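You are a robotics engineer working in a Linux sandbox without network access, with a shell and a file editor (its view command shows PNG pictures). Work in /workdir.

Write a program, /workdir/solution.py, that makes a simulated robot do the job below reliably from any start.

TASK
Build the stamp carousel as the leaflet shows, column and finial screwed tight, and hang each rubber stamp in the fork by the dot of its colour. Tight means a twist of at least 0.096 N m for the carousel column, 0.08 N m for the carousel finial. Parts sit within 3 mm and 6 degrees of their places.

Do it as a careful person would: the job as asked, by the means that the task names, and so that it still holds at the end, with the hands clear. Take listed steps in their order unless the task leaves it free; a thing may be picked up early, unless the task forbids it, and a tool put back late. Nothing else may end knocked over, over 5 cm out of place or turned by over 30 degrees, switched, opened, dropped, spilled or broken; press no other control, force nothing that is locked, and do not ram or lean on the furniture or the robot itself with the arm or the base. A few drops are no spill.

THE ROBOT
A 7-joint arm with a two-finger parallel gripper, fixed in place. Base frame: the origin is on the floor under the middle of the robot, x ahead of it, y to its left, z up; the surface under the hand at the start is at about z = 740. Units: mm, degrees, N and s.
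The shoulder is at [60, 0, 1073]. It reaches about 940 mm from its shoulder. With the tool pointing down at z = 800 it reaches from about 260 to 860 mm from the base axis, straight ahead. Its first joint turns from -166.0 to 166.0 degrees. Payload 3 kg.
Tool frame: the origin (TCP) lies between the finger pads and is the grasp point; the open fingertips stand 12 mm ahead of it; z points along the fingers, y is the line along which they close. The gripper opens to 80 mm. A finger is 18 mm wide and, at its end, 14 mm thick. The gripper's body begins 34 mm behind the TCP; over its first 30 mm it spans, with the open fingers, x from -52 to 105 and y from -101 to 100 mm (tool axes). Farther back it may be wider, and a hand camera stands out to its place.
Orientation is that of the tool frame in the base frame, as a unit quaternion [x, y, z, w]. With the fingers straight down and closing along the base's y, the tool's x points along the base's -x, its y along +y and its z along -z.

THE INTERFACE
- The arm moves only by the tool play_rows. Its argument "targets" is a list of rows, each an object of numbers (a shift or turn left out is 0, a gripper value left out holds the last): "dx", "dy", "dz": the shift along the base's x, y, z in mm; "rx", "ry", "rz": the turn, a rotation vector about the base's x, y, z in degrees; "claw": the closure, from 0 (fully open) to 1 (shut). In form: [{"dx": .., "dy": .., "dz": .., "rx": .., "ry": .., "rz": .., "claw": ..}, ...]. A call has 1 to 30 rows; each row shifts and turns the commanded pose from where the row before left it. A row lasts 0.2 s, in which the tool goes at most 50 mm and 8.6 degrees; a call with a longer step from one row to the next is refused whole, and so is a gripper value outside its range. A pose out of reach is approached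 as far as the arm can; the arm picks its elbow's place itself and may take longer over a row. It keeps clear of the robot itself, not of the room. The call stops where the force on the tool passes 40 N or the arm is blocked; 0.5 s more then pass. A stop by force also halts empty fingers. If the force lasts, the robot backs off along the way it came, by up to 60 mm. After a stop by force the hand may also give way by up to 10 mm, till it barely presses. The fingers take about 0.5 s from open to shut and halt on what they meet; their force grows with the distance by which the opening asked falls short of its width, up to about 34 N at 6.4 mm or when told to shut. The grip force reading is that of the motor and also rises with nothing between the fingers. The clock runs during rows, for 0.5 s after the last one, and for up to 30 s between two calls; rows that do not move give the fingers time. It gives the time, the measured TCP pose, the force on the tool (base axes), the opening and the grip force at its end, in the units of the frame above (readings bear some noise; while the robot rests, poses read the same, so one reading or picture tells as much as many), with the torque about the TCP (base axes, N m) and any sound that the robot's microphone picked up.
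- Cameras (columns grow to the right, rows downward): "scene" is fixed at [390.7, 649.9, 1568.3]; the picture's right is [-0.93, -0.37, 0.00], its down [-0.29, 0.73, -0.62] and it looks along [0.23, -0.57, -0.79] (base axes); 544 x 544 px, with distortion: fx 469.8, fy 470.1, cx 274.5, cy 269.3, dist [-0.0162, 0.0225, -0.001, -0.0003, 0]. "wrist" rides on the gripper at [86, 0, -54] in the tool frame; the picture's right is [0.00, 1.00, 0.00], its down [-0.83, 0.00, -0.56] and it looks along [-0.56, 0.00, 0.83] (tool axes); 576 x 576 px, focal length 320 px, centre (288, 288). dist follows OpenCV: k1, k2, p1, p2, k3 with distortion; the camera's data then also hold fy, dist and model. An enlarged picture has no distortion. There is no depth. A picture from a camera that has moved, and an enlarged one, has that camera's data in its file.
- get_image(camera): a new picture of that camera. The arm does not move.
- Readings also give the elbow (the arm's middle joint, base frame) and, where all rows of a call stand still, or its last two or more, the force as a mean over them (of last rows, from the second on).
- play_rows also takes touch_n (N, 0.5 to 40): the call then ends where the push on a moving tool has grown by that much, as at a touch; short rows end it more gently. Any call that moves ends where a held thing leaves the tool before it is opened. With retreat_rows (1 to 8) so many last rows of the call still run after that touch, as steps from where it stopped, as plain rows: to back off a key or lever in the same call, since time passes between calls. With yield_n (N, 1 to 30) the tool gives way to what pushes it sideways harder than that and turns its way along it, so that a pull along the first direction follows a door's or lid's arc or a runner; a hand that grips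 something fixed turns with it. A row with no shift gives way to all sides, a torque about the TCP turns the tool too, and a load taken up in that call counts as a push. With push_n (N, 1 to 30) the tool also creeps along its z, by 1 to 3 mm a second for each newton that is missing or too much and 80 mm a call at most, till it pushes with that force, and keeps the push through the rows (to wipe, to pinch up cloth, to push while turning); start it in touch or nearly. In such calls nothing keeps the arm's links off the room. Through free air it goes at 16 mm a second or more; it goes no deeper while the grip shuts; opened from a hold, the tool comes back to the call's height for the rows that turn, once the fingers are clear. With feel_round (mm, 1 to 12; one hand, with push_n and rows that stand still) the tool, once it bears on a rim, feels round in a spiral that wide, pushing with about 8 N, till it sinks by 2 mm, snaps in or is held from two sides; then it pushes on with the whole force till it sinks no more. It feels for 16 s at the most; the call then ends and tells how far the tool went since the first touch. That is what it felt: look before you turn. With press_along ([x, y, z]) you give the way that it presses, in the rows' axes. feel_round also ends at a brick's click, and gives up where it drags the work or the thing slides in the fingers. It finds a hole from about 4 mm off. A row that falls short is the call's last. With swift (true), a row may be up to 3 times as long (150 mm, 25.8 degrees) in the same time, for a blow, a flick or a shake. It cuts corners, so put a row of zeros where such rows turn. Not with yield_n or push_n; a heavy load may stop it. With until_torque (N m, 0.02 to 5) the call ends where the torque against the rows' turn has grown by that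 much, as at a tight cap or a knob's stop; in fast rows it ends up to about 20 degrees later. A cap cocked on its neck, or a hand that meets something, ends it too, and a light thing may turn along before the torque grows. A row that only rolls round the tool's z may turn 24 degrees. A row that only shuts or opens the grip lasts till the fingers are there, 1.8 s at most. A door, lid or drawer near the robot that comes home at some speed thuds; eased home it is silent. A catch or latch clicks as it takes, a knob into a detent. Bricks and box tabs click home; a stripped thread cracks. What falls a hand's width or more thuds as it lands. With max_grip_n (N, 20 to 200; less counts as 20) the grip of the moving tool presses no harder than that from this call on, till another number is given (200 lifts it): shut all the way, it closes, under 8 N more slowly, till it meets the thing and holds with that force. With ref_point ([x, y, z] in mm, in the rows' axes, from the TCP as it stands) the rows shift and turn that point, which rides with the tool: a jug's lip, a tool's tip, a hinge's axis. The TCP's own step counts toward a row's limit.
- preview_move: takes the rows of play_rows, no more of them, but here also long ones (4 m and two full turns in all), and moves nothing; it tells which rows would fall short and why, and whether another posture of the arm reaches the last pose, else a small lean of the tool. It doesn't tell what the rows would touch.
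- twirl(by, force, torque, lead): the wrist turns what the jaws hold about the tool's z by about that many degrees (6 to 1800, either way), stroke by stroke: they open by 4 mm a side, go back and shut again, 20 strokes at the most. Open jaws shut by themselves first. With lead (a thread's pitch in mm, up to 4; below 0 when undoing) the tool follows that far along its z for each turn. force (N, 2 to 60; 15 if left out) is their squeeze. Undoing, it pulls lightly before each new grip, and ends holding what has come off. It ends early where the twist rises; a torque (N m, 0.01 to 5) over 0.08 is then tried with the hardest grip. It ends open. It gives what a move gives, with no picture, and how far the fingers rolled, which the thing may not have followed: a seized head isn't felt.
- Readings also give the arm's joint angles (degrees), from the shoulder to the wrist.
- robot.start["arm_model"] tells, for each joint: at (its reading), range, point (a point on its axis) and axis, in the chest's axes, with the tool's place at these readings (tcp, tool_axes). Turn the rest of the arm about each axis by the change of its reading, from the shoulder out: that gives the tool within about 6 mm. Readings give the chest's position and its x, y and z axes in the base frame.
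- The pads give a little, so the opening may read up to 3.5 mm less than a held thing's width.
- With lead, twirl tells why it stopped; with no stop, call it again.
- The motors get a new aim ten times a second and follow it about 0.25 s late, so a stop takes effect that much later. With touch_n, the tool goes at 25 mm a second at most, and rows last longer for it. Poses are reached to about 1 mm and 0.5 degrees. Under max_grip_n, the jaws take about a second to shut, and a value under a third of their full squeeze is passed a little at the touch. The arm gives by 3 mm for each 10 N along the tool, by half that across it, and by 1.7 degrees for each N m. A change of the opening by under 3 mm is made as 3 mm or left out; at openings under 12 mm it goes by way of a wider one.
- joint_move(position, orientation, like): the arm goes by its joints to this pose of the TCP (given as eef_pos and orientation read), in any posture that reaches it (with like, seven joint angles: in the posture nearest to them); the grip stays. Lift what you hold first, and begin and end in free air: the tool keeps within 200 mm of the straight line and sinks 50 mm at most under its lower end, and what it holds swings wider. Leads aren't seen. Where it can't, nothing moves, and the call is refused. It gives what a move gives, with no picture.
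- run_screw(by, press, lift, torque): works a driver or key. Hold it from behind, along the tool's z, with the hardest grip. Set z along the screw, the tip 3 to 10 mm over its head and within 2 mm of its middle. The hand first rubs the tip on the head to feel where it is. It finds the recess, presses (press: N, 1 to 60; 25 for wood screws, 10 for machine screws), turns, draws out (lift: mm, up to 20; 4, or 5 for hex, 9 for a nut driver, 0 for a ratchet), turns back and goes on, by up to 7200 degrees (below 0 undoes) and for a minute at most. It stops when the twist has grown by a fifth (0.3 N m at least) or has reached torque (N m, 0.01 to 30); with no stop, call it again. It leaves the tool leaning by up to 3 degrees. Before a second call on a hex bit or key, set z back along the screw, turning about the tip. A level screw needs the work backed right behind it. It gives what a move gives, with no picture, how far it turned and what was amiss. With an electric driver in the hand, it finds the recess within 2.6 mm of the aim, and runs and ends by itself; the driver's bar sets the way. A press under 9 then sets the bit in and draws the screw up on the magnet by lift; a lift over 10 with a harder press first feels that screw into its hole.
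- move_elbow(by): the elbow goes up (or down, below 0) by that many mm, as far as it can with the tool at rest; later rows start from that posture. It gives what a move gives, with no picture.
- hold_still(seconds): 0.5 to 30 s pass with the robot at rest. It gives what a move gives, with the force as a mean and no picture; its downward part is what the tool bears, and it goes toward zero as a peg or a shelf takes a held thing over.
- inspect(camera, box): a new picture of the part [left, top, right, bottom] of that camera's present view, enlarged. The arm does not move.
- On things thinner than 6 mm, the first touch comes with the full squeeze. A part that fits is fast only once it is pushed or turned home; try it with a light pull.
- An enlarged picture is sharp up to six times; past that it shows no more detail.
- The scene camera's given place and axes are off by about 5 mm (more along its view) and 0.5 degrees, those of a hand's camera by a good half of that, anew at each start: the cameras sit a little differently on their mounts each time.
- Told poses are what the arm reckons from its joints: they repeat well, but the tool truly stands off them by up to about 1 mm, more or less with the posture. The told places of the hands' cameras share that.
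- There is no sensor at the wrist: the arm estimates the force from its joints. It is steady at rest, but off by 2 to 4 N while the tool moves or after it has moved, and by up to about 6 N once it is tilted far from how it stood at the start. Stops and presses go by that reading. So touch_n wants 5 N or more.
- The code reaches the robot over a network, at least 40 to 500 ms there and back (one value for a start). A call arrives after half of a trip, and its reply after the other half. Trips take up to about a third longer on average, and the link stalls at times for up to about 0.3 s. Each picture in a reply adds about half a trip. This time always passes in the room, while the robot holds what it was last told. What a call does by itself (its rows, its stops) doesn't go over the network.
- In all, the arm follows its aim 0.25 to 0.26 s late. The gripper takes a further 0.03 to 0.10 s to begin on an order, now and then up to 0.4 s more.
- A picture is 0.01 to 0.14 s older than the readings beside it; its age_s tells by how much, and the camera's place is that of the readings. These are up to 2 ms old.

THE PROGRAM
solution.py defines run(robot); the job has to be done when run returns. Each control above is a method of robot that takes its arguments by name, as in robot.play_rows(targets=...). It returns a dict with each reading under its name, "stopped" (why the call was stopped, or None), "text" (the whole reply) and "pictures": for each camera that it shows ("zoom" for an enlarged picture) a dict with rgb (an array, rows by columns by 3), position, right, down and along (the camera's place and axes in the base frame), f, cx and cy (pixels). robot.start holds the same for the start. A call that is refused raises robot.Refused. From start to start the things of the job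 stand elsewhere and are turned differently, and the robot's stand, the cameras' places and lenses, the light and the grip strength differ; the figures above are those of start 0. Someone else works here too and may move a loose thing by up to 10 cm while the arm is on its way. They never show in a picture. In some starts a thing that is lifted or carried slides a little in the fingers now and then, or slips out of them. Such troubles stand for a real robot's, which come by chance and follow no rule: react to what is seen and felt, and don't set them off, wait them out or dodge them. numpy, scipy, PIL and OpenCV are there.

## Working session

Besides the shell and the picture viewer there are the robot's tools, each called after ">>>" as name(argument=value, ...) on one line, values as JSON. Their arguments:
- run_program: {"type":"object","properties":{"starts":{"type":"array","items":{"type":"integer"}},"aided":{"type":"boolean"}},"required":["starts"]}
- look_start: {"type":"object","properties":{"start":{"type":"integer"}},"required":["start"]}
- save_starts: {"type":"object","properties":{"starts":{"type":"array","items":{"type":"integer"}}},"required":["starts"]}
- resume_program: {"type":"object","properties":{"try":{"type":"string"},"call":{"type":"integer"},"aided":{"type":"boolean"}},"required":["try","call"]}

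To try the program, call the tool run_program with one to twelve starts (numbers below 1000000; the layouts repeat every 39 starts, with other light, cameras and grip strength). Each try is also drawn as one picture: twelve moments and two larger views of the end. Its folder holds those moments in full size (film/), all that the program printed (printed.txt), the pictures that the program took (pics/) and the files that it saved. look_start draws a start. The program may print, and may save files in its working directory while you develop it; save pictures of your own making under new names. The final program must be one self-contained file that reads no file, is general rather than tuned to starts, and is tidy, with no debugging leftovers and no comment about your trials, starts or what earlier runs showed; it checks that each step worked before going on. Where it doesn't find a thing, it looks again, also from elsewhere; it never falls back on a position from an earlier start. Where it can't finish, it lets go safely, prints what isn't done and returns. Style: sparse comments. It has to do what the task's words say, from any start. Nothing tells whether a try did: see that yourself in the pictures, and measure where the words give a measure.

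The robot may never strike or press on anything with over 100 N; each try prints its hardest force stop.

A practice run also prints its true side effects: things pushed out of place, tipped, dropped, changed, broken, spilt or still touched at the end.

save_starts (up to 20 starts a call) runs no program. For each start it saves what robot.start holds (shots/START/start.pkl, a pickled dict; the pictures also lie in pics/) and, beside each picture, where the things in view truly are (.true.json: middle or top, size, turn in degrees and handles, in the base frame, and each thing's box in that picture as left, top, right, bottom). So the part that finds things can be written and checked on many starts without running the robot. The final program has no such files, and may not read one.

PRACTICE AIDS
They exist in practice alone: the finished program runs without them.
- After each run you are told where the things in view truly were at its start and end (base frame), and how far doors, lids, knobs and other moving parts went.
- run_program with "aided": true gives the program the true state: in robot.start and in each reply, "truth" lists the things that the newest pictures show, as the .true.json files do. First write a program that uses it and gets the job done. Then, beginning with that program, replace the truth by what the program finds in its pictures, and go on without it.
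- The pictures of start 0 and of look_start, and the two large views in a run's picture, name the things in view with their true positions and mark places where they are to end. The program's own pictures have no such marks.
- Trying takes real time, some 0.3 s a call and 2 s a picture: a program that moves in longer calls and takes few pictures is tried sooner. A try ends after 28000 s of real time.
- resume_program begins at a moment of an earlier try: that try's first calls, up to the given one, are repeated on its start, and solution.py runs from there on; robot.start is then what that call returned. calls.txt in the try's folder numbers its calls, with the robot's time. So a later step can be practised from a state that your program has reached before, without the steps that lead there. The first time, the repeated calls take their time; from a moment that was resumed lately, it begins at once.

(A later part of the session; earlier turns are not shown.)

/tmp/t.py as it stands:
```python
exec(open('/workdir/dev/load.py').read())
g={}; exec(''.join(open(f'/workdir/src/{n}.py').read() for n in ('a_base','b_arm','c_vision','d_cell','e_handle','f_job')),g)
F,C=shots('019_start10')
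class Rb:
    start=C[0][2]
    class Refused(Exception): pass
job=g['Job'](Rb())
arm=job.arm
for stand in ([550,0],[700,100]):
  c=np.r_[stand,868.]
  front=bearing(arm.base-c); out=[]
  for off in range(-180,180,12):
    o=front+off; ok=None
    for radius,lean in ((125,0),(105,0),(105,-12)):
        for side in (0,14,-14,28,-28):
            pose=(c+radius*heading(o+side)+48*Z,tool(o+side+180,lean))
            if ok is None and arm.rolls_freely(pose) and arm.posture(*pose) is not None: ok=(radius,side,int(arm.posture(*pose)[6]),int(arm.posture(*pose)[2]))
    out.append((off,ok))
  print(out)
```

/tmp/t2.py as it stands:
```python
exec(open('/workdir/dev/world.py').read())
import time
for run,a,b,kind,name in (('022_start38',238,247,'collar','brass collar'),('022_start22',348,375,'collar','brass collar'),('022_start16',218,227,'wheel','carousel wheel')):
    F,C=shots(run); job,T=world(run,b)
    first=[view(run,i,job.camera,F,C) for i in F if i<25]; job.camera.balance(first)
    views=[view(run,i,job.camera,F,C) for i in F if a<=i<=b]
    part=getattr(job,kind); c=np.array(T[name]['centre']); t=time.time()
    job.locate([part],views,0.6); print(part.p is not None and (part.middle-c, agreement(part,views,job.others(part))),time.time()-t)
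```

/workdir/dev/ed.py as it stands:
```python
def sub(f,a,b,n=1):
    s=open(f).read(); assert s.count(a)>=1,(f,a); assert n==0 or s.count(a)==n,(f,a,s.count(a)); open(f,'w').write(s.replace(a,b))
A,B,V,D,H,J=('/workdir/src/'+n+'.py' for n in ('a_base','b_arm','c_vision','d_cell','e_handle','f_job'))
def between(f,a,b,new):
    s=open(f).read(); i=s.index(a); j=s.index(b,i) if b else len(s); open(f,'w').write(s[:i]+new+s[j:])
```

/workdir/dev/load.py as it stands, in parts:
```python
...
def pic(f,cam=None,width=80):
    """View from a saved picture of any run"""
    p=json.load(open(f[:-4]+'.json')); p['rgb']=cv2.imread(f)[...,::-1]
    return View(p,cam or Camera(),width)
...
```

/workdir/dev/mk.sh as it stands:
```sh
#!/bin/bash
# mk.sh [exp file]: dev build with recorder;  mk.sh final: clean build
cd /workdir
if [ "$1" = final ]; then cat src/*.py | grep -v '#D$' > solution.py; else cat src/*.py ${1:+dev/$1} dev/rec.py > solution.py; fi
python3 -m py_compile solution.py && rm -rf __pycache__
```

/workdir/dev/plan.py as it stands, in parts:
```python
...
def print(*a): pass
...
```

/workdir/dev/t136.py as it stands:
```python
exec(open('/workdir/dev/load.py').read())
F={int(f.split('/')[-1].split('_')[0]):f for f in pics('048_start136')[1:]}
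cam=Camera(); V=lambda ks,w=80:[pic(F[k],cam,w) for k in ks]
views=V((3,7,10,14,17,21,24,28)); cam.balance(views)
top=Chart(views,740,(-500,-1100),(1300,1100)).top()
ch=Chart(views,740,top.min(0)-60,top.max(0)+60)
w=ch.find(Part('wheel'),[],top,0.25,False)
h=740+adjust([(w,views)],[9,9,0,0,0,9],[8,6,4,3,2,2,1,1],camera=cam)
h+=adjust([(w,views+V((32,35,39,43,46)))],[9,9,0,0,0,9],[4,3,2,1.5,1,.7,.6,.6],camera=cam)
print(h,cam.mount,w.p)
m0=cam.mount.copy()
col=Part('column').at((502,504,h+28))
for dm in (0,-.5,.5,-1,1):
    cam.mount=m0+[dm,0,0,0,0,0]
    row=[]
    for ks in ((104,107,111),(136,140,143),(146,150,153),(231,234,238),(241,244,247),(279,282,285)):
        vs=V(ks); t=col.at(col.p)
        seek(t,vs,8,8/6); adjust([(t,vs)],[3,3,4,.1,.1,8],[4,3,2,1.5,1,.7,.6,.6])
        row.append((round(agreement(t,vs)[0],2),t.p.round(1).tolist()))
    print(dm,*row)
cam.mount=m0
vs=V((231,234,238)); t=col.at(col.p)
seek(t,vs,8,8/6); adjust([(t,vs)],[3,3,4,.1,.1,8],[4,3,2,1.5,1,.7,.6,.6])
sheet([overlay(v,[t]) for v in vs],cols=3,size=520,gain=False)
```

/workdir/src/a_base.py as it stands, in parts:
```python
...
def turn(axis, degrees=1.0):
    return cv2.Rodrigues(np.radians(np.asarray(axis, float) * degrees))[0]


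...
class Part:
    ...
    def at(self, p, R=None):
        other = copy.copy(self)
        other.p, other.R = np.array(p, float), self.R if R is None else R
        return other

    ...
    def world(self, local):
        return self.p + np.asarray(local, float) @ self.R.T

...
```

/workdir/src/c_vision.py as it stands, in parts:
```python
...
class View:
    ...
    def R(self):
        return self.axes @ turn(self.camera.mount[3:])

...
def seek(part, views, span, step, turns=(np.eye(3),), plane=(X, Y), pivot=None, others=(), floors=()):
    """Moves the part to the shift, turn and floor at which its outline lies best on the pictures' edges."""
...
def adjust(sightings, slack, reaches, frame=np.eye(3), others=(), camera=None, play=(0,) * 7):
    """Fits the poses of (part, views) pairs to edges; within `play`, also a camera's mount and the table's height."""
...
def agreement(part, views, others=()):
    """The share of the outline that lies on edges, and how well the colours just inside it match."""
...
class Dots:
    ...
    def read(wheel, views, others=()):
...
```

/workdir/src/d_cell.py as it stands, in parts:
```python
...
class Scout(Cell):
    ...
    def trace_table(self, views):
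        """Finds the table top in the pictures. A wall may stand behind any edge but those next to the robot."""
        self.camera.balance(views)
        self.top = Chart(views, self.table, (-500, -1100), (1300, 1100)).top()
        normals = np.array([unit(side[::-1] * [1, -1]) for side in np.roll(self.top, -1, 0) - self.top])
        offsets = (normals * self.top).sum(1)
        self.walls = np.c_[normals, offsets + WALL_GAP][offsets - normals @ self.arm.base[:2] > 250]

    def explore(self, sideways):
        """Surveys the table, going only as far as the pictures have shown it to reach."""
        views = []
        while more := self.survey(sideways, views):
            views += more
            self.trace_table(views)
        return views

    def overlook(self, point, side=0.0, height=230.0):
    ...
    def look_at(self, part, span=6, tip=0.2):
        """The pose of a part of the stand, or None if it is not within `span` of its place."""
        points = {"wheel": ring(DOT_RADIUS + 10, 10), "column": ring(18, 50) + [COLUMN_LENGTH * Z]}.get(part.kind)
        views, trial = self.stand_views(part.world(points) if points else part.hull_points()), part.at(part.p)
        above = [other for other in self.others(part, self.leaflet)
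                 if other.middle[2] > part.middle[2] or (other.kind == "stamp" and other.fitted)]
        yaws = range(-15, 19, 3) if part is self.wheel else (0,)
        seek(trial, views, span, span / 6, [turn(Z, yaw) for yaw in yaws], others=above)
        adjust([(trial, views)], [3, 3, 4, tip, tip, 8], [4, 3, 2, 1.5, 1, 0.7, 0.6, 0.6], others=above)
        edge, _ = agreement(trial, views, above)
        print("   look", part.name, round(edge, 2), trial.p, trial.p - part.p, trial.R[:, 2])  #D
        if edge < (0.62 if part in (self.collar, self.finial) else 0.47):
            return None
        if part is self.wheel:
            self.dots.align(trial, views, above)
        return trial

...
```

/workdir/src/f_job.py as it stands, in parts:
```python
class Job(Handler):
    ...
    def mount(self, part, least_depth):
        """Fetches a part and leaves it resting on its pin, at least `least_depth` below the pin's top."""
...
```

```bash
cd /workdir && export OMP_NUM_THREADS=1 && python3 - <<'E'
exec(open('dev/ed.py').read())
sub(D,'''        adjust([(trial, views)], [3, 3, 4, tip, tip, 8], [4, 3, 2, 1.5, 1, 0.7, 0.6, 0.6], others=above)
        edge, _ = agreement(trial, views, above)
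        print("   look", part.name, round(edge, 2), trial.p, trial.p - part.p, trial.R[:, 2])  #D
        if edge < (0.62 if part in (self.collar, self.finial) else 0.47):
''','''        mount = self.camera.mount  # views from all round agree only if its sideways offset is fitted too
        adjust([(trial, views)], [3, 3, 4, tip, tip, 8], [4, 3, 2, 1.5, 1, 0.7, 0.6, 0.6], others=above,
               camera=self.camera, play=[4, 0, 0, 0, 0, 0, 0])
        edge, _ = agreement(trial, views, above)
        print("   look", part.name, round(edge, 2), trial.p, trial.p - part.p, trial.R[:, 2], round((self.camera.mount - mount)[0], 2))  #D
        self.camera.mount = mount
        if edge < (0.62 if part in (self.collar, self.finial) else 0.5):
''')
s=open('dev/t136.py').read()
s=s.replace("[9,9,0,0,0,9],[8,6,4,3,2,2,1,1],camera=cam","[9,9,0,0,0,9],[8,6,4,3,2,2,1,1],camera=cam,play=[4,4,5,.4,.4,.4,1]").replace(".6,.6],camera=cam)",".6,.6],camera=cam,play=[4,4,5,.4,.4,.4,1])")
s=s.replace("        vs=V(ks); t=col.at(col.p)\n        seek(t,vs,8,8/6); adjust([(t,vs)],[3,3,4,.1,.1,8],[4,3,2,1.5,1,.7,.6,.6])","        vs=V(ks); t=col.at(col.p); cam.mount=m0+[dm,0,0,0,0,0]\n        seek(t,vs,8,8/6); adjust([(t,vs)],[3,3,4,.1,.1,8],[4,3,2,1.5,1,.7,.6,.6],camera=cam,play=[4,0,0,0,0,0,0])")
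s=s.replace("row.append((round(agreement(t,vs)[0],2),t.p.round(1).tolist()))","row.append((float(round(agreement(t,vs)[0],2)),t.p.round(1).tolist(),float(round(cam.mount[0]-m0[0],2))))")
s+='''
# sideways offset of the held blue stamp
for k in (189,194):
    cam.mount=m0; v=pic(F[k],cam,22.7); best=None
    for yaw in range(0,180,10):
        st=Part('stamp','blue').at(v.hand_p+3*v.hand_R[:,2]-59*Z,turn(Z,yaw))
        adjust([(st,[v])],[3,.6,3,.7,4,2],[3,2,1.5,1,.7,.6,.6],v.hand_R); e=agreement(st,[v])[0]
        if best is None or e>best[0]: best=(e,(st.world(59*Z)-v.hand_p)@v.hand_R)
    print(k,best)
'''
open('dev/t136.py','w').write(s)
E
python3 dev/t136.py; grep -h "look wheel" runs/04[4-7]_*/log.txt runs/03[4-6]_*/log.txt | awk '{print $4}' | sort -n | head -12 | tr '\n' ' '; grep -n "adjust(" src/*.py | cut -c1-150; diff -r dev/old/src_047 src | grep -c '^[<>]'
```

```text
741.0070057884934 [-3.95  1.72  2.37 -0.13  0.32  0.41] [276.96 820.12 741.01]
0 (0.66, [503.3, 503.0, 774.1], 0.45) (0.7, [501.9, 503.7, 770.0], 0.61) (0.68, [502.0, 503.6, 769.7], 0.44) (0.71, [501.9, 503.7, 770.0], 0.58) (0.69, [501.9, 503.7, 770.1], 0.52) (0.7, [501.9, 503.7, 769.9], 0.52)
-0.5 (0.5, [503.5, 503.4, 773.2], 0.2) (0.69, [501.8, 503.6, 770.0], 0.6) (0.68, [502.0, 503.6, 769.8], 0.43) (0.7, [501.9, 503.7, 770.0], 0.56) (0.69, [501.9, 503.7, 770.1], 0.52) (0.69, [502.0, 503.7, 769.8], 0.5)
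0.5 (0.57, [503.2, 502.8, 773.7], 0.54) (0.69, [501.9, 503.7, 770.0], 0.61) (0.68, [502.0, 503.7, 769.7], 0.45) (0.7, [501.9, 503.7, 770.0], 0.59) (0.69, [501.9, 503.7, 770.1], 0.52) (0.7, [501.9, 503.7, 769.9], 0.52)
-1 (0.42, [504.0, 504.3, 772.9], -0.36) (0.6, [502.0, 503.7, 769.9], 0.29) (0.61, [502.2, 503.6, 769.8], 0.15) (0.64, [502.0, 503.6, 770.1], 0.41) (0.53, [502.2, 503.7, 769.9], 0.14) (0.67, [501.9, 503.7, 769.9], 0.47)
1 (0.52, [503.2, 502.8, 773.3], 0.57) (0.69, [501.8, 503.7, 770.0], 0.62) (0.69, [502.0, 503.7, 769.7], 0.45) (0.7, [501.9, 503.8, 770.0], 0.59) (0.7, [501.9, 503.8, 770.1], 0.53) (0.7, [501.9, 503.8, 769.9], 0.53)
189 (np.float64(0.9377720042912647), array([ 0.28, -1.42,  2.15]))
194 (np.float64(0.9016316322365192), array([ 0.68, -1.43,  1.97]))
0.12 0.13 0.14 0.18 0.18 0.68 0.7 0.71 0.71 0.72 0.76 0.76 src/c_vision.py:208:def adjust(sightings, slack, reaches, frame=np.eye(3), others=(), camera=None, play=(0,) * 7):
src/c_vision.py:265:    adjust([(part, views)], [5, 5, tip / 2, tip, tip, 10], [2 * step, 1.5, 1, 0.7, 0.6], others=others)
src/c_vision.py:273:        adjust([(trial, views)], [5, 5, 6, 5, 5, 10], [5, 4, 3, 2, 1.5, 1, 0.7, 0.6], others=others)
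src/c_vision.py:288:    adjust([(part, views)], [8, 8, 8, 8, 8, 10], [6, 5, 4, 3, 2, 1.5, 1, 0.7, 0.6], others=others)
src/d_cell.py:302:        rise = adjust([(self.wheel, views)], [9, 9, 0, 0, 0, 9], reaches, camera=self.camera, play=play)
src/d_cell.py:419:        adjust([(trial, views)], [3, 3, 4, tip, tip, 8], [4, 3, 2, 1.5, 1, 0.7, 0.6, 0.6], others=above,
src/e_handle.py:122:            adjust([(trial, [view])], [3, 0.6, 3, 0.7, 4, 2], [3, 2, 1.5, 1, 0.7, 0.6, 0.6], R, others)
src/f_job.py:212:        adjust([(trial, views)], [2, 2, 1, 1, 1, 8], [3, 2, 1.5, 1, 0.7, 0.6, 0.6], others=above)
src/f_job.py:297:                adjust([(trial, [view])], [3, 3, 0, 1.5, 1.5, 6], [3, 2, 1.5, 1, 0.7, 0.6], stamp.R, others)
66
```

```bash
cd /workdir && export OMP_NUM_THREADS=1 && sed -e 's/for dm in (0,-.5,.5,-1,1)/for dm in (-1.5,-1,1.4,2,2.5)/' -e 's/\[4,3,2,1.5,1,.7,.6,.6\],camera=cam,play=\[4,0/RR,camera=cam,play=[4,0/' -e 's/((104,107,111),/(/' -e '/^cam.mount=m0$/,$d' dev/t136.py > /tmp/t.py && for RR in "[4,3,2,1.5,1,.7,.6,.6]" "[4,4,3,3,2,2,1.5,1.5,1,.7,.6,.6]"; do (echo "RR=$RR"; cat /tmp/t.py) > /tmp/t2.py; python3 /tmp/t2.py | sed 's/\[[^]]*\], //g'; done
```

```text
741.0070057884934 [-3.95  1.72  2.37 -0.13  0.32  0.41] [276.96 820.12 741.01]
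-1.5 (0.33, -0.97) (0.49, -0.18) (0.34, -0.95) (0.33, -0.95) (0.34, -0.92)
-1 (0.6, 0.29) (0.61, 0.15) (0.64, 0.41) (0.53, 0.14) (0.67, 0.47)
1.4 (0.7, 0.62) (0.68, 0.45) (0.7, 0.59) (0.7, 0.53) (0.7, 0.53)
2 (0.7, 0.63) (0.4, 1.04) (0.72, 0.73) (0.7, 0.63) (0.68, 0.55)
2.5 (0.39, 1.5) (0.38, 1.54) (0.38, 1.54) (0.37, 1.56) (0.39, 1.42)
741.0070057884934 [-3.95  1.72  2.37 -0.13  0.32  0.41] [276.96 820.12 741.01]
-1.5 (0.44, 0.04) (0.68, 0.44) (0.36, -0.44) (0.36, -0.2) (0.54, 0.2)
-1 (0.69, 0.61) (0.69, 0.44) (0.7, 0.59) (0.7, 0.52) (0.7, 0.52)
1.4 (0.69, 0.61) (0.68, 0.44) (0.7, 0.59) (0.7, 0.53) (0.69, 0.53)
2 (0.7, 0.62) (0.69, 0.45) (0.7, 0.59) (0.69, 0.52) (0.69, 0.53)
2.5 (0.7, 0.62) (0.7, 0.48) (0.71, 0.6) (0.69, 0.54) (0.69, 0.54)
```

```bash
cd /workdir && export OMP_NUM_THREADS=1 && python3 - <<'E'
exec(open('dev/ed.py').read())
sub(D,'''        adjust([(trial, views)], [3, 3, 4, tip, tip, 8], [4, 3, 2, 1.5, 1, 0.7, 0.6, 0.6], others=above,
               camera=self.camera, play=[4, 0, 0, 0, 0, 0, 0])
''','''        adjust([(trial, views)], [3, 3, 4, tip, tip, 8], [4, 4, 3, 3, 2, 2, 1.5, 1.5, 1, 0.7, 0.6, 0.6],
               others=above, camera=self.camera, play=[4, 0, 0, 0, 0, 0, 0])
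''')
sub(D,'''            self.trace_table(views)
''','''            self.trace_table(views)
            print("   explored", len(views), cv2.contourArea(self.top) / 1e6, len(self.walls))  #D
''')
E
dev/mk.sh && cp -r src dev/old/src_049 && diff -r dev/old/src_047 src | grep '^[<>]' | cut -c1-150
```

```text
> WALL_GAP = 110.0  # how far past the table's outer edges the room is taken to be free
< def adjust(sightings, slack, reaches, frame=np.eye(3), others=(), camera=None):
<     """Fits the poses of (part, views) pairs to edges; with a camera, also its mount and the table's height."""
<     spread = np.r_[np.tile(slack, len(sightings)), [4, 4, 5, 0.4, 0.4, 0.4, 1.0] if camera else np.zeros(7)] + 1e-4
> def adjust(sightings, slack, reaches, frame=np.eye(3), others=(), camera=None, play=(0,) * 7):
>     """Fits the poses of (part, views) pairs to edges; within `play`, also a camera's mount and the table's height."""
>     spread = np.r_[np.tile(slack, len(sightings)), play] + 1e-4
<         moved[-7:-1] = camera.mount
>         moved[-7:-1] = camera.mount * np.sign(play[:6])
<         self.table, self.top = 740.0, None
>         self.table, self.top, self.walls = 740.0, None, np.zeros((0, 3))
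<         self.handled = 0
>         self.handled, self.blocked = 0, []
>         least = (self.walls[:, 2] - balls[:, :2] @ self.walls[:, :2].T - balls[:, 3:]).min(initial=least)
<     def survey(self, sideways=0.0):
<         """Pictures of all of the table that lies within reach."""
<         views = []
>     def survey(self, sideways=0.0, taken=()):
>         """Pictures of all of the table that lies within reach, apart from those already taken."""
>         views, skip = [], [view.hand_p for view in taken] + self.blocked
<             if self.reach_any([(p, tool(azimuth, lean))]):
<                 views.append(self.hand.picture())
>             try:
>                 if all(norm(p - other) > 160 for other in skip) and self.reach_any([(p, tool(azimuth, lean))]):
>                     views.append(self.hand.picture())
>             except Trouble:
>                 self.blocked.append(p)
>                 raise
>         return views
> 
>     def trace_table(self, views):
>         """Finds the table top in the pictures. A wall may stand behind any edge but those next to the robot."""
>         self.camera.balance(views)
>         self.top = Chart(views, self.table, (-500, -1100), (1300, 1100)).top()
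>         normals = np.array([unit(side[::-1] * [1, -1]) for side in np.roll(self.top, -1, 0) - self.top])
>         offsets = (normals * self.top).sum(1)
>         self.walls = np.c_[normals, offsets + WALL_GAP][offsets - normals @ self.arm.base[:2] > 250]
> 
>     def explore(self, sideways):
>         """Surveys the table, going only as far as the pictures have shown it to reach."""
>         views = []
>         while more := self.survey(sideways, views):
>             views += more
>             self.trace_table(views)
>             print("   explored", len(views), cv2.contourArea(self.top) / 1e6, len(self.walls))  #D
<         pictures, scene = self.hand.robot.start["pictures"], Camera()
<         views = [View(pictures["scene"], scene), View(pictures["wrist"], self.camera, self.hand.width)]
<         for view in views:
<             view.camera.balance([view])
<         self.top = Chart(views, self.table, (-500, -1100), (1300, 1100)).top()
>         self.trace_table([View(self.hand.robot.start["pictures"]["wrist"], self.camera, self.hand.width)])
<             views = self.survey(sideways)
<             self.camera.balance(views)
<             self.top = Chart(views, self.table, (-500, -1100), (1300, 1100)).top()
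>             views = self.explore(sideways)
<         rise = adjust([(self.wheel, views)], [9, 9, 0, 0, 0, 9], reaches, camera=self.camera)
>         play = [4, 4, 5, 0.4, 0.4, 0.4, 1]
>         rise = adjust([(self.wheel, views)], [9, 9, 0, 0, 0, 9], reaches, camera=self.camera, play=play)
<         adjust([(trial, views)], [3, 3, 4, tip, tip, 8], [4, 3, 2, 1.5, 1, 0.7, 0.6, 0.6], others=above)
>         mount = self.camera.mount  # views from all round agree only if its sideways offset is fitted too
>         adjust([(trial, views)], [3, 3, 4, tip, tip, 8], [4, 4, 3, 3, 2, 2, 1.5, 1.5, 1, 0.7, 0.6, 0.6],
>                others=above, camera=self.camera, play=[4, 0, 0, 0, 0, 0, 0])
<         print("   look", part.name, round(edge, 2), trial.p, trial.p - part.p, trial.R[:, 2])  #D
<         if edge < (0.62 if part in (self.collar, self.finial) else 0.47):
>         print("   look", part.name, round(edge, 2), trial.p, trial.p - part.p, trial.R[:, 2], round((self.camera.mount - mount)[0], 2))  #D
>         self.camera.mount = mount
>         if edge < (0.62 if part in (self.collar, self.finial) else 0.5):
```

>>> run_program(starts=[143,136,19,147,148,149,150,151,152,153,154,155], aided=false)

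```text
start 143: the program ran to its end; ended at 1968 s after 1054 calls; force stops 0; side effects: none; picture: runs/052_start143/film.png
truly, at the start (base frame, mm): carousel wheel middle [749.0, 541.0, 755.0], turned 84.0 degrees; brass collar middle [582.0, 363.0, 744.0], turned 74.0 degrees; red rubber stamp middle [687.0, -78.0, 776.0], turned 179.0 degrees; orange rubber stamp middle [913.0, 20.0, 776.0], turned 177.0 degrees; yellow rubber stamp middle [600.0, 71.0, 776.0], turned 146.0 degrees; green rubber stamp middle [706.0, 51.0, 776.0], turned 83.0 degrees; blue rubber stamp middle [773.0, 5.0, 776.0], turned -139.0 degrees; purple rubber stamp middle [748.0, -51.0, 776.0], turned 31.0 degrees; pink rubber stamp middle [544.0, -88.0, 776.0], turned -113.0 degrees; brown rubber stamp middle [618.0, -174.0, 776.0], turned -14.0 degrees; black rubber stamp middle [745.0, -137.0, 776.0], turned -94.0 degrees; white rubber stamp middle [608.0, -71.0, 776.0], turned -92.0 degrees; carousel column middle [445.0, 314.0, 757.0], turned -48.0 degrees; carousel finial middle [502.0, 470.0, 755.0], turned -58.0 degrees; carousel foot middle [710.0, 200.0, 761.0], turned -90.0 degrees
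truly, at the end (base frame, mm): carousel wheel middle [710.0, 199.0, 883.0], turned -161.0 degrees; brass collar middle [710.0, 199.0, 903.0], turned -125.0 degrees; red rubber stamp middle [684.0, 277.0, 861.0], turned -161.0 degrees; orange rubber stamp middle [644.0, 247.0, 861.0], turned -127.0 degrees; yellow rubber stamp middle [629.0, 199.0, 861.0], turned -92.0 degrees; green rubber stamp middle [645.0, 150.0, 861.0], turned -53.0 degrees; blue rubber stamp middle [687.0, 122.0, 861.0], turned -17.0 degrees; purple rubber stamp middle [736.0, 123.0, 861.0], turned 18.0 degrees; pink rubber stamp middle [777.0, 153.0, 861.0], turned 55.0 degrees; brown rubber stamp middle [793.0, 200.0, 861.0], turned 91.0 degrees; black rubber stamp middle [777.0, 248.0, 861.0], turned 127.0 degrees; white rubber stamp middle [735.0, 278.0, 861.0], turned 163.0 degrees; carousel column middle [710.0, 200.0, 843.0], turned -47.0 degrees; carousel finial middle [710.0, 200.0, 923.0], turned 115.0 degrees; carousel foot middle [710.0, 200.0, 761.0], turned -90.0 degrees
[234] SOUND heard thud
[234] Trying again: the collar slipped out of the fingers
[268] Trying again: the collar slipped out of the fingers
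[645] Trying again: the black stamp slipped out of the fingers
[853] Trying again: the blue stamp slipped out of the fingers
[1054] The carousel is built and all stamps hang.
[1054] cpu 68 calls 1054

start 136: the program ran to its end; ended at 1816 s after 1037 calls; force stops 0; side effects: none; picture: runs/052_start136/film.png
truly, at the start (base frame, mm): carousel wheel middle [275.0, 820.0, 755.0], turned -110.0 degrees; brass collar middle [450.0, 595.0, 744.0], turned 56.0 degrees; red rubber stamp middle [798.0, 325.0, 776.0], turned -82.0 degrees; orange rubber stamp middle [736.0, 376.0, 776.0], turned 99.0 degrees; yellow rubber stamp middle [440.0, 402.0, 776.0], turned 8.0 degrees; green rubber stamp middle [614.0, 326.0, 776.0], turned -5.0 degrees; blue rubber stamp middle [509.0, 361.0, 776.0], turned -42.0 degrees; purple rubber stamp middle [645.0, 472.0, 776.0], turned 122.0 degrees; pink rubber stamp middle [517.0, 181.0, 776.0], turned -83.0 degrees; brown rubber stamp middle [668.0, 371.0, 776.0], turned 134.0 degrees; black rubber stamp middle [695.0, 304.0, 776.0], turned -5.0 degrees; white rubber stamp middle [638.0, 263.0, 776.0], turned -156.0 degrees; carousel column middle [213.0, 533.0, 757.0], turned 148.0 degrees; carousel finial middle [209.0, 645.0, 755.0], turned 157.0 degrees
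truly, at the end (base frame, mm): carousel wheel middle [497.0, 506.0, 883.0], turned -130.0 degrees; brass collar middle [497.0, 506.0, 903.0], turned -160.0 degrees; red rubber stamp middle [434.0, 558.0, 861.0], turned -129.0 degrees; orange rubber stamp middle [416.0, 512.0, 861.0], turned -94.0 degrees; yellow rubber stamp middle [429.0, 463.0, 861.0], turned -59.0 degrees; green rubber stamp middle [468.0, 431.0, 861.0], turned -21.0 degrees; blue rubber stamp middle [517.0, 428.0, 861.0], turned 15.0 degrees; purple rubber stamp middle [560.0, 454.0, 861.0], turned 50.0 degrees; pink rubber stamp middle [579.0, 501.0, 861.0], turned 87.0 degrees; brown rubber stamp middle [566.0, 550.0, 861.0], turned 122.0 degrees; black rubber stamp middle [528.0, 583.0, 861.0], turned 158.0 degrees; white rubber stamp middle [477.0, 586.0, 861.0], turned -166.0 degrees; carousel column middle [497.0, 506.0, 843.0], turned -17.0 degrees; carousel finial middle [497.0, 506.0, 923.0], turned 123.0 degrees
[1037] The carousel is built and all stamps hang.
[1037] cpu 74 calls 1037

start 19: the program ran to its end; ended at 1884 s after 993 calls; force stops 0; side effects: none; picture: runs/052_start19/film.png
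truly, at the start (base frame, mm): carousel wheel middle [276.0, 819.0, 755.0], turned -110.0 degrees; brass collar middle [450.0, 595.0, 744.0], turned 56.0 degrees; red rubber stamp middle [799.0, 325.0, 776.0], turned -82.0 degrees; orange rubber stamp middle [737.0, 375.0, 776.0], turned 99.0 degrees; yellow rubber stamp middle [440.0, 402.0, 776.0], turned 8.0 degrees; green rubber stamp middle [614.0, 325.0, 776.0], turned -5.0 degrees; blue rubber stamp middle [510.0, 361.0, 776.0], turned -42.0 degrees; purple rubber stamp middle [645.0, 472.0, 776.0], turned 122.0 degrees; pink rubber stamp middle [517.0, 180.0, 776.0], turned -83.0 degrees; brown rubber stamp middle [668.0, 371.0, 776.0], turned 134.0 degrees; black rubber stamp middle [695.0, 304.0, 776.0], turned -5.0 degrees; white rubber stamp middle [638.0, 263.0, 776.0], turned -156.0 degrees; carousel column middle [214.0, 533.0, 757.0], turned 148.0 degrees; carousel finial middle [209.0, 644.0, 755.0], turned 157.0 degrees
truly, at the end (base frame, mm): carousel wheel middle [501.0, 504.0, 883.0], turned -129.0 degrees; brass collar middle [500.0, 503.0, 903.0], turned -46.0 degrees; red rubber stamp middle [437.0, 555.0, 861.0], turned -129.0 degrees; orange rubber stamp middle [419.0, 509.0, 861.0], turned -95.0 degrees; yellow rubber stamp middle [432.0, 461.0, 861.0], turned -59.0 degrees; green rubber stamp middle [472.0, 428.0, 861.0], turned -22.0 degrees; blue rubber stamp middle [521.0, 425.0, 861.0], turned 15.0 degrees; purple rubber stamp middle [564.0, 453.0, 861.0], turned 51.0 degrees; pink rubber stamp middle [582.0, 499.0, 861.0], turned 86.0 degrees; brown rubber stamp middle [570.0, 548.0, 861.0], turned 122.0 degrees; black rubber stamp middle [531.0, 581.0, 861.0], turned 159.0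 degrees; white rubber stamp middle [479.0, 582.0, 861.0], turned -165.0 degrees; carousel column middle [500.0, 504.0, 843.0], turned -13.0 degrees; carousel finial middle [500.0, 504.0, 923.0], turned 38.0 degrees
[993] The carousel is built and all stamps hang.
[993] cpu 67 calls 993

start 147: the program ran to its end; ended at 1724 s after 999 calls; force stops 0; side effects: none; picture: runs/052_start147/film.png
truly, at the start (base frame, mm): carousel wheel middle [676.0, 392.0, 755.0], turned -84.0 degrees; brass collar middle [322.0, 258.0, 744.0], turned 142.0 degrees; red rubber stamp middle [501.0, -296.0, 776.0], turned 150.0 degrees; orange rubber stamp middle [667.0, -242.0, 776.0], turned 8.0 degrees; yellow rubber stamp middle [629.0, -182.0, 776.0], turned 88.0 degrees; green rubber stamp middle [504.0, -64.0, 776.0], turned -62.0 degrees; blue rubber stamp middle [579.0, -128.0, 776.0], turned 44.0 degrees; purple rubber stamp middle [686.0, -126.0, 776.0], turned -14.0 degrees; pink rubber stamp middle [406.0, -237.0, 776.0], turned 3.0 degrees; brown rubber stamp middle [644.0, -435.0, 776.0], turned 31.0 degrees; black rubber stamp middle [643.0, -341.0, 776.0], turned -22.0 degrees; white rubber stamp middle [479.0, -220.0, 776.0], turned -137.0 degrees; carousel column middle [462.0, 113.0, 757.0], turned -56.0 degrees; carousel finial middle [536.0, 222.0, 755.0], turned -12.0 degrees; carousel foot middle [610.0, 0.0, 761.0], turned -90.0 degrees
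truly, at the end (base frame, mm): carousel wheel middle [610.0, 0.0, 883.0], turned 39.0 degrees; brass collar middle [610.0, 0.0, 903.0], turned 135.0 degrees; red rubber stamp middle [663.0, -64.0, 861.0], turned 40.0 degrees; orange rubber stamp middle [688.0, -21.0, 861.0], turned 75.0 degrees; yellow rubber stamp middle [687.0, 30.0, 861.0], turned 111.0 degrees; green rubber stamp middle [656.0, 70.0, 861.0], turned 146.0 degrees; blue rubber stamp middle [606.0, 82.0, 861.0], turned -178.0 degrees; purple rubber stamp middle [559.0, 64.0, 861.0], turned -142.0 degrees; pink rubber stamp middle [531.0, 21.0, 861.0], turned -105.0 degrees; brown rubber stamp middle [534.0, -29.0, 861.0], turned -69.0 degrees; black rubber stamp middle [566.0, -68.0, 861.0], turned -34.0 degrees; white rubber stamp middle [615.0, -82.0, 861.0], turned 4.0 degrees; carousel column middle [609.0, 0.0, 843.0], turned -13.0 degrees; carousel finial middle [609.0, 0.0, 923.0], turned 41.0 degrees; carousel foot middle [609.0, 0.0, 761.0], turned -90.0 degrees
[505] SOUND heard thud
[505] Trying again: the red stamp slipped out of the fingers
[999] The carousel is built and all stamps hang.
[999] cpu 66 calls 999

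start 148: the program ran to its end; ended at 1551 s after 839 calls; force stops 0; side effects: none; picture: runs/052_start148/film.png
truly, at the start (base frame, mm): carousel wheel middle [756.0, 536.0, 755.0], turned -69.0 degrees; brass collar middle [560.0, 274.0, 744.0], turned 134.0 degrees; red rubber stamp middle [766.0, 33.0, 776.0], turned -2.0 degrees; orange rubber stamp middle [633.0, -42.0, 776.0], turned -98.0 degrees; yellow rubber stamp middle [589.0, 70.0, 776.0], turned -12.0 degrees; green rubber stamp middle [796.0, 86.0, 776.0], turned -93.0 degrees; blue rubber stamp middle [656.0, 124.0, 776.0], turned 5.0 degrees; purple rubber stamp middle [726.0, 111.0, 776.0], turned -100.0 degrees; pink rubber stamp middle [533.0, -91.0, 776.0], turned 175.0 degrees; brown rubber stamp middle [601.0, -143.0, 776.0], turned -67.0 degrees; black rubber stamp middle [762.0, -29.0, 776.0], turned 6.0 degrees; white rubber stamp middle [455.0, 69.0, 776.0], turned -159.0 degrees; carousel column middle [426.0, 422.0, 757.0], turned -165.0 degrees; carousel finial middle [548.0, 471.0, 755.0], turned -50.0 degrees
truly, at the end (base frame, mm): carousel wheel middle [709.0, 250.0, 883.0], turned 59.0 degrees; brass collar middle [709.0, 250.0, 903.0], turned 14.0 degrees; red rubber stamp middle [781.0, 209.0, 861.0], turned 60.0 degrees; orange rubber stamp middle [792.0, 259.0, 861.0], turned 96.0 degrees; yellow rubber stamp middle [772.0, 306.0, 861.0], turned 132.0 degrees; green rubber stamp middle [728.0, 331.0, 861.0], turned 167.0 degrees; blue rubber stamp middle [677.0, 325.0, 861.0], turned -157.0 degrees; purple rubber stamp middle [640.0, 292.0, 861.0], turned -121.0 degrees; pink rubber stamp middle [629.0, 244.0, 861.0], turned -85.0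 degrees; brown rubber stamp middle [648.0, 197.0, 861.0], turned -49.0 degrees; black rubber stamp middle [692.0, 171.0, 861.0], turned -13.0 degrees; white rubber stamp middle [742.0, 175.0, 861.0], turned 24.0 degrees; carousel column middle [709.0, 250.0, 843.0], turned -47.0 degrees; carousel finial middle [709.0, 250.0, 923.0], turned -147.0 degrees
[839] The carousel is built and all stamps hang.
[839] cpu 55 calls 839

start 149: the program ran to its end; ended at 1661 s after 886 calls; force stops 0; side effects: none; picture: runs/052_start149/film.png
truly, at the start (base frame, mm): carousel wheel middle [714.0, 504.0, 755.0], turned 3.0 degrees; brass collar middle [498.0, 381.0, 744.0], turned 81.0 degrees; red rubber stamp middle [616.0, -189.0, 776.0], turned -100.0 degrees; orange rubber stamp middle [709.0, -185.0, 776.0], turned -82.0 degrees; yellow rubber stamp middle [530.0, 50.0, 776.0], turned -147.0 degrees; green rubber stamp middle [506.0, -62.0, 776.0], turned 68.0 degrees; blue rubber stamp middle [754.0, -32.0, 776.0], turned 143.0 degrees; purple rubber stamp middle [690.0, -74.0, 776.0], turned 62.0 degrees; pink rubber stamp middle [436.0, -219.0, 776.0], turned 8.0 degrees; brown rubber stamp middle [519.0, -315.0, 776.0], turned 25.0 degrees; black rubber stamp middle [767.0, -274.0, 776.0], turned -110.0 degrees; white rubber stamp middle [566.0, -81.0, 776.0], turned -158.0 degrees; carousel column middle [510.0, 235.0, 757.0], turned -155.0 degrees; carousel finial middle [572.0, 394.0, 755.0], turned -90.0 degrees
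truly, at the end (base frame, mm): carousel wheel middle [660.0, 103.0, 883.0], turned -169.0 degrees; brass collar middle [660.0, 103.0, 903.0], turned -111.0 degrees; red rubber stamp middle [645.0, 183.0, 861.0], turned -168.0 degrees; orange rubber stamp middle [601.0, 159.0, 861.0], turned -134.0 degrees; yellow rubber stamp middle [580.0, 114.0, 861.0], turned -99.0 degrees; green rubber stamp middle [589.0, 64.0, 861.0], turned -61.0 degrees; blue rubber stamp middle [625.0, 30.0, 861.0], turned -26.0 degrees; purple rubber stamp middle [676.0, 23.0, 861.0], turned 10.0 degrees; pink rubber stamp middle [720.0, 48.0, 861.0], turned 47.0 degrees; brown rubber stamp middle [742.0, 93.0, 861.0], turned 83.0 degrees; black rubber stamp middle [733.0, 143.0, 861.0], turned 119.0 degrees; white rubber stamp middle [695.0, 177.0, 861.0], turned 155.0 degrees; carousel column middle [660.0, 103.0, 843.0], turned -4.0 degrees; carousel finial middle [660.0, 103.0, 923.0], turned 119.0 degrees
[886] The carousel is built and all stamps hang.
[886] cpu 56 calls 886

start 150: the program ran to its end; ended at 1825 s after 1060 calls; force stops 0; side effects: none; picture: runs/052_start150/film.png
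truly, at the start (base frame, mm): carousel wheel middle [730.0, 566.0, 755.0], turned 113.0 degrees; brass collar middle [683.0, 265.0, 744.0], turned -21.0 degrees; red rubber stamp middle [556.0, -121.0, 776.0], turned -81.0 degrees; orange rubber stamp middle [620.0, -116.0, 776.0], turned -101.0 degrees; yellow rubber stamp middle [467.0, 130.0, 776.0], turned -128.0 degrees; green rubber stamp middle [479.0, -9.0, 776.0], turned 70.0 degrees; blue rubber stamp middle [662.0, 41.0, 776.0], turned -110.0 degrees; purple rubber stamp middle [754.0, -57.0, 776.0], turned -123.0 degrees; pink rubber stamp middle [581.0, -189.0, 776.0], turned -1.0 degrees; brown rubber stamp middle [527.0, -264.0, 776.0], turned -11.0 degrees; black rubber stamp middle [765.0, -141.0, 776.0], turned -58.0 degrees; white rubber stamp middle [425.0, -132.0, 776.0], turned 120.0 degrees; carousel column middle [432.0, 307.0, 757.0], turned 76.0 degrees; carousel finial middle [324.0, 385.0, 755.0], turned 172.0 degrees; carousel foot middle [610.0, 150.0, 761.0], turned -90.0 degrees
truly, at the end (base frame, mm): carousel wheel middle [611.0, 150.0, 883.0], turned -163.0 degrees; brass collar middle [610.0, 150.0, 903.0], turned 167.0 degrees; red rubber stamp middle [587.0, 228.0, 861.0], turned -163.0 degrees; orange rubber stamp middle [546.0, 200.0, 861.0], turned -128.0 degrees; yellow rubber stamp middle [530.0, 152.0, 861.0], turned -93.0 degrees; green rubber stamp middle [544.0, 104.0, 861.0], turned -55.0 degrees; blue rubber stamp middle [584.0, 72.0, 861.0], turned -19.0 degrees; purple rubber stamp middle [634.0, 72.0, 861.0], turned 17.0 degrees; pink rubber stamp middle [676.0, 101.0, 861.0], turned 53.0 degrees; brown rubber stamp middle [693.0, 148.0, 861.0], turned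 89.0 degrees; black rubber stamp middle [679.0, 197.0, 861.0], turned 125.0 degrees; white rubber stamp middle [637.0, 227.0, 861.0], turned 161.0 degrees; carousel column middle [610.0, 150.0, 843.0], turned -42.0 degrees; carousel finial middle [610.0, 150.0, 923.0], turned 48.0 degrees; carousel foot middle [610.0, 150.0, 761.0], turned -90.0 degrees
[102] SOUND heard thud
[102] Trying again: the column slipped out of the fingers
[679] SOUND heard thud
[679] Trying again: the black stamp slipped out of the fingers
[1060] The carousel is built and all stamps hang.
[1060] cpu 64 calls 1060

start 151: the program ran to its end; ended at 2130 s after 950 calls; force stops 0; side effects: none; picture: runs/052_start151/film.png
truly, at the start (base frame, mm): carousel wheel middle [696.0, 352.0, 755.0], turned -90.0 degrees; brass collar middle [545.0, 153.0, 744.0], turned -75.0 degrees; red rubber stamp middle [492.0, -41.0, 776.0], turned -129.0 degrees; orange rubber stamp middle [634.0, -121.0, 776.0], turned -115.0 degrees; yellow rubber stamp middle [668.0, -22.0, 776.0], turned 46.0 degrees; green rubber stamp middle [536.0, 47.0, 776.0], turned 108.0 degrees; blue rubber stamp middle [729.0, 37.0, 776.0], turned -39.0 degrees; purple rubber stamp middle [748.0, -67.0, 776.0], turned -114.0 degrees; pink rubber stamp middle [498.0, -124.0, 776.0], turned 10.0 degrees; brown rubber stamp middle [662.0, -183.0, 776.0], turned -62.0 degrees; black rubber stamp middle [786.0, -127.0, 776.0], turned -47.0 degrees; white rubber stamp middle [554.0, -37.0, 776.0], turned 88.0 degrees; carousel column middle [439.0, 176.0, 757.0], turned 125.0 degrees; carousel finial middle [486.0, 315.0, 755.0], turned 105.0 degrees; carousel foot middle [660.0, 150.0, 761.0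], turned -90.0 degrees
truly, at the end (base frame, mm): carousel wheel middle [660.0, 150.0, 883.0], turned 52.0 degrees; brass collar middle [660.0, 150.0, 903.0], turned -153.0 degrees; red rubber stamp middle [726.0, 100.0, 861.0], turned 54.0 degrees; orange rubber stamp middle [743.0, 148.0, 861.0], turned 89.0 degrees; yellow rubber stamp middle [728.0, 197.0, 861.0], turned 124.0 degrees; green rubber stamp middle [688.0, 227.0, 861.0], turned 161.0 degrees; blue rubber stamp middle [638.0, 229.0, 861.0], turned -164.0 degrees; purple rubber stamp middle [596.0, 201.0, 861.0], turned -128.0 degrees; pink rubber stamp middle [579.0, 153.0, 861.0], turned -92.0 degrees; brown rubber stamp middle [593.0, 104.0, 861.0], turned -56.0 degrees; black rubber stamp middle [633.0, 74.0, 861.0], turned -19.0 degrees; white rubber stamp middle [683.0, 72.0, 861.0], turned 17.0 degrees; carousel column middle [660.0, 150.0, 843.0], turned -13.0 degrees; carousel finial middle [660.0, 150.0, 923.0], turned 139.0 degrees; carousel foot middle [660.0, 150.0, 761.0], turned -91.0 degrees
[490] Trying again: the red stamp slipped out of the fingers
[950] The carousel is built and all stamps hang.
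[950] cpu 61 calls 950

start 152: the program ran to its end; ended at 1794 s after 852 calls; force stops 0; side effects: none; picture: runs/052_start152/film.png
truly, at the start (base frame, mm): carousel wheel middle [651.0, 530.0, 755.0], turned -145.0 degrees; brass collar middle [390.0, 461.0, 744.0], turned 98.0 degrees; red rubber stamp middle [577.0, -99.0, 776.0], turned -133.0 degrees; orange rubber stamp middle [688.0, -62.0, 776.0], turned -86.0 degrees; yellow rubber stamp middle [489.0, 103.0, 776.0], turned 55.0 degrees; green rubber stamp middle [516.0, 4.0, 776.0], turned -15.0 degrees; blue rubber stamp middle [714.0, 152.0, 776.0], turned 115.0 degrees; purple rubber stamp middle [759.0, 69.0, 776.0], turned -121.0 degrees; pink rubber stamp middle [596.0, -40.0, 776.0], turned -30.0 degrees; brown rubber stamp middle [462.0, -219.0, 776.0], turned 173.0 degrees; black rubber stamp middle [640.0, -213.0, 776.0], turned -159.0 degrees; white rubber stamp middle [398.0, 48.0, 776.0], turned -113.0 degrees; carousel column middle [384.0, 301.0, 757.0], turned 95.0 degrees; carousel finial middle [404.0, 515.0, 755.0], turned 140.0 degrees
truly, at the end (base frame, mm): carousel wheel middle [611.0, 200.0, 883.0], turned 58.0 degrees; brass collar middle [611.0, 200.0, 903.0], turned -125.0 degrees; red rubber stamp middle [682.0, 157.0, 861.0], turned 59.0 degrees; orange rubber stamp middle [692.0, 206.0, 861.0], turned 94.0 degrees; yellow rubber stamp middle [674.0, 254.0, 861.0], turned 130.0 degrees; green rubber stamp middle [631.0, 281.0, 861.0], turned 166.0 degrees; blue rubber stamp middle [580.0, 277.0, 861.0], turned -158.0 degrees; purple rubber stamp middle [540.0, 244.0, 861.0], turned -122.0 degrees; pink rubber stamp middle [530.0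, 195.0, 861.0], turned -86.0 degrees; brown rubber stamp middle [549.0, 147.0, 861.0], turned -50.0 degrees; black rubber stamp middle [592.0, 121.0, 861.0], turned -13.0 degrees; white rubber stamp middle [643.0, 125.0, 861.0], turned 23.0 degrees; carousel column middle [610.0, 200.0, 843.0], turned 3.0 degrees; carousel finial middle [610.0, 200.0, 923.0], turned -39.0 degrees
[852] The carousel is built and all stamps hang.
[852] cpu 57 calls 852

start 153: the program ran to its end; ended at 1877 s after 873 calls; force stops 0; side effects: none; picture: runs/052_start153/film.png
truly, at the start (base frame, mm): carousel wheel middle [407.0, 717.0, 755.0], turned -121.0 degrees; brass collar middle [414.0, 372.0, 744.0], turned -48.0 degrees; red rubber stamp middle [765.0, 97.0, 776.0], turned -74.0 degrees; orange rubber stamp middle [832.0, 195.0, 776.0], turned -20.0 degrees; yellow rubber stamp middle [510.0, 165.0, 776.0], turned -54.0 degrees; green rubber stamp middle [612.0, 181.0, 776.0], turned -76.0 degrees; blue rubber stamp middle [718.0, 453.0, 776.0], turned -110.0 degrees; purple rubber stamp middle [864.0, 246.0, 776.0], turned 41.0 degrees; pink rubber stamp middle [713.0, 26.0, 776.0], turned 118.0 degrees; brown rubber stamp middle [830.0, 64.0, 776.0], turned -39.0 degrees; black rubber stamp middle [731.0, 185.0, 776.0], turned -91.0 degrees; white rubber stamp middle [566.0, 92.0, 776.0], turned 152.0 degrees; carousel column middle [503.0, 452.0, 757.0], turned 150.0 degrees; carousel finial middle [334.0, 491.0, 755.0], turned -103.0 degrees; carousel foot middle [643.0, 361.0, 761.0], turned -45.0 degrees
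truly, at the end (base frame, mm): carousel wheel middle [644.0, 360.0, 883.0], turned -147.0 degrees; brass collar middle [644.0, 360.0, 903.0], turned 69.0 degrees; red rubber stamp middle [599.0, 428.0, 861.0], turned -147.0 degrees; orange rubber stamp middle [568.0, 390.0, 861.0], turned -113.0 degrees; yellow rubber stamp middle [565.0, 340.0, 861.0], turned -76.0 degrees; green rubber stamp middle [592.0, 297.0, 861.0], turned -39.0 degrees; blue rubber stamp middle [640.0, 279.0, 861.0], turned -3.0 degrees; purple rubber stamp middle [689.0, 292.0, 861.0], turned 34.0 degrees; pink rubber stamp middle [721.0, 331.0, 861.0], turned 69.0 degrees; brown rubber stamp middle [723.0, 382.0, 861.0], turned 105.0 degrees; black rubber stamp middle [696.0, 424.0, 861.0], turned 141.0 degrees; white rubber stamp middle [649.0, 441.0, 861.0], turned 177.0 degrees; carousel column middle [643.0, 360.0, 843.0], turned -35.0 degrees; carousel finial middle [643.0, 360.0, 923.0], turned 124.0 degrees; carousel foot middle [643.0, 360.0, 761.0], turned -45.0 degrees
[873] The carousel is built and all stamps hang.
[873] cpu 60 calls 873

start 154: the program ran to its end; ended at 1739 s after 816 calls; force stops 0; side effects: none; picture: runs/052_start154/film.png
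truly, at the start (base frame, mm): carousel wheel middle [207.0, 836.0, 755.0], turned -48.0 degrees; brass collar middle [211.0, 545.0, 744.0], turned -122.0 degrees; red rubber stamp middle [560.0, 411.0, 776.0], turned -135.0 degrees; orange rubber stamp middle [585.0, 612.0, 776.0], turned -72.0 degrees; yellow rubber stamp middle [308.0, 498.0, 776.0], turned -142.0 degrees; green rubber stamp middle [500.0, 571.0, 776.0], turned 66.0 degrees; blue rubber stamp middle [404.0, 447.0, 776.0], turned 142.0 degrees; purple rubber stamp middle [558.0, 485.0, 776.0], turned -27.0 degrees; pink rubber stamp middle [394.0, 272.0, 776.0], turned 102.0 degrees; brown rubber stamp middle [635.0, 317.0, 776.0], turned -31.0 degrees; black rubber stamp middle [628.0, 463.0, 776.0], turned -72.0 degrees; white rubber stamp middle [413.0, 337.0, 776.0], turned -67.0 degrees; carousel column middle [105.0, 651.0, 757.0], turned -176.0 degrees; carousel finial middle [32.0, 684.0, 755.0], turned 40.0 degrees
truly, at the end (base frame, mm): carousel wheel middle [358.0, 644.0, 883.0], turned 104.0 degrees; brass collar middle [358.0, 644.0, 903.0], turned -170.0 degrees; red rubber stamp middle [439.0, 664.0, 861.0], turned 104.0 degrees; orange rubber stamp middle [412.0, 708.0, 861.0], turned 140.0 degrees; yellow rubber stamp middle [364.0, 727.0, 861.0], turned 176.0 degrees; green rubber stamp middle [315.0, 714.0, 861.0], turned -148.0 degrees; blue rubber stamp middle [283.0, 675.0, 861.0], turned -112.0 degrees; purple rubber stamp middle [279.0, 625.0, 861.0], turned -77.0 degrees; pink rubber stamp middle [306.0, 582.0, 861.0], turned -41.0 degrees; brown rubber stamp middle [352.0, 562.0, 861.0], turned -4.0 degrees; black rubber stamp middle [402.0, 575.0, 861.0],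 turned 32.0 degrees; white rubber stamp middle [435.0, 613.0, 861.0], turned 68.0 degrees; carousel column middle [359.0, 643.0, 843.0], turned -13.0 degrees; carousel finial middle [359.0, 643.0, 923.0], turned -147.0 degrees
[816] The carousel is built and all stamps hang.
[816] cpu 58 calls 816

start 155: the program ran to its end; ended at 1630 s after 954 calls; force stops 0; side effects: none; picture: runs/052_start155/film.png
truly, at the start (base frame, mm): carousel wheel middle [313.0, 783.0, 755.0], turned -58.0 degrees; brass collar middle [495.0, 716.0, 744.0], turned 147.0 degrees; red rubber stamp middle [705.0, 259.0, 776.0], turned -67.0 degrees; orange rubber stamp middle [690.0, 497.0, 776.0], turned -15.0 degrees; yellow rubber stamp middle [621.0, 469.0, 776.0], turned 106.0 degrees; green rubber stamp middle [577.0, 269.0, 776.0], turned -42.0 degrees; blue rubber stamp middle [680.0, 400.0, 776.0], turned 103.0 degrees; purple rubber stamp middle [625.0, 310.0, 776.0], turned -79.0 degrees; pink rubber stamp middle [527.0, 112.0, 776.0], turned 4.0 degrees; brown rubber stamp middle [662.0, 175.0, 776.0], turned -26.0 degrees; black rubber stamp middle [767.0, 349.0, 776.0], turned 24.0 degrees; white rubber stamp middle [438.0, 231.0, 776.0], turned -152.0 degrees; carousel column middle [358.0, 412.0, 757.0], turned 55.0 degrees; carousel finial middle [200.0, 538.0, 755.0], turned 147.0 degrees; carousel foot middle [502.0, 502.0, 761.0], turned -45.0 degrees
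truly, at the end (base frame, mm): carousel wheel middle [501.0, 502.0, 883.0], turned -129.0 degrees; brass collar middle [501.0, 502.0, 903.0], turned -42.0 degrees; red rubber stamp middle [438.0, 553.0, 861.0], turned -129.0 degrees; orange rubber stamp middle [420.0, 507.0, 861.0], turned -94.0 degrees; yellow rubber stamp middle [433.0, 458.0, 861.0], turned -59.0 degrees; green rubber stamp middle [472.0, 426.0, 861.0], turned -21.0 degrees; blue rubber stamp middle [522.0, 423.0, 861.0], turned 14.0 degrees; purple rubber stamp middle [565.0, 451.0, 861.0], turned 51.0 degrees; pink rubber stamp middle [583.0, 498.0, 861.0], turned 87.0 degrees; brown rubber stamp middle [571.0, 547.0, 861.0], turned 123.0 degrees; black rubber stamp middle [532.0, 579.0, 861.0], turned 159.0 degrees; white rubber stamp middle [481.0, 580.0, 861.0], turned -165.0 degrees; carousel column middle [501.0, 502.0, 843.0], turned -12.0 degrees; carousel finial middle [501.0, 502.0, 923.0], turned 130.0 degrees; carousel foot middle [501.0, 502.0, 761.0], turned -44.0 degrees
[954] The carousel is built and all stamps hang.
[954] cpu 65 calls 954
```

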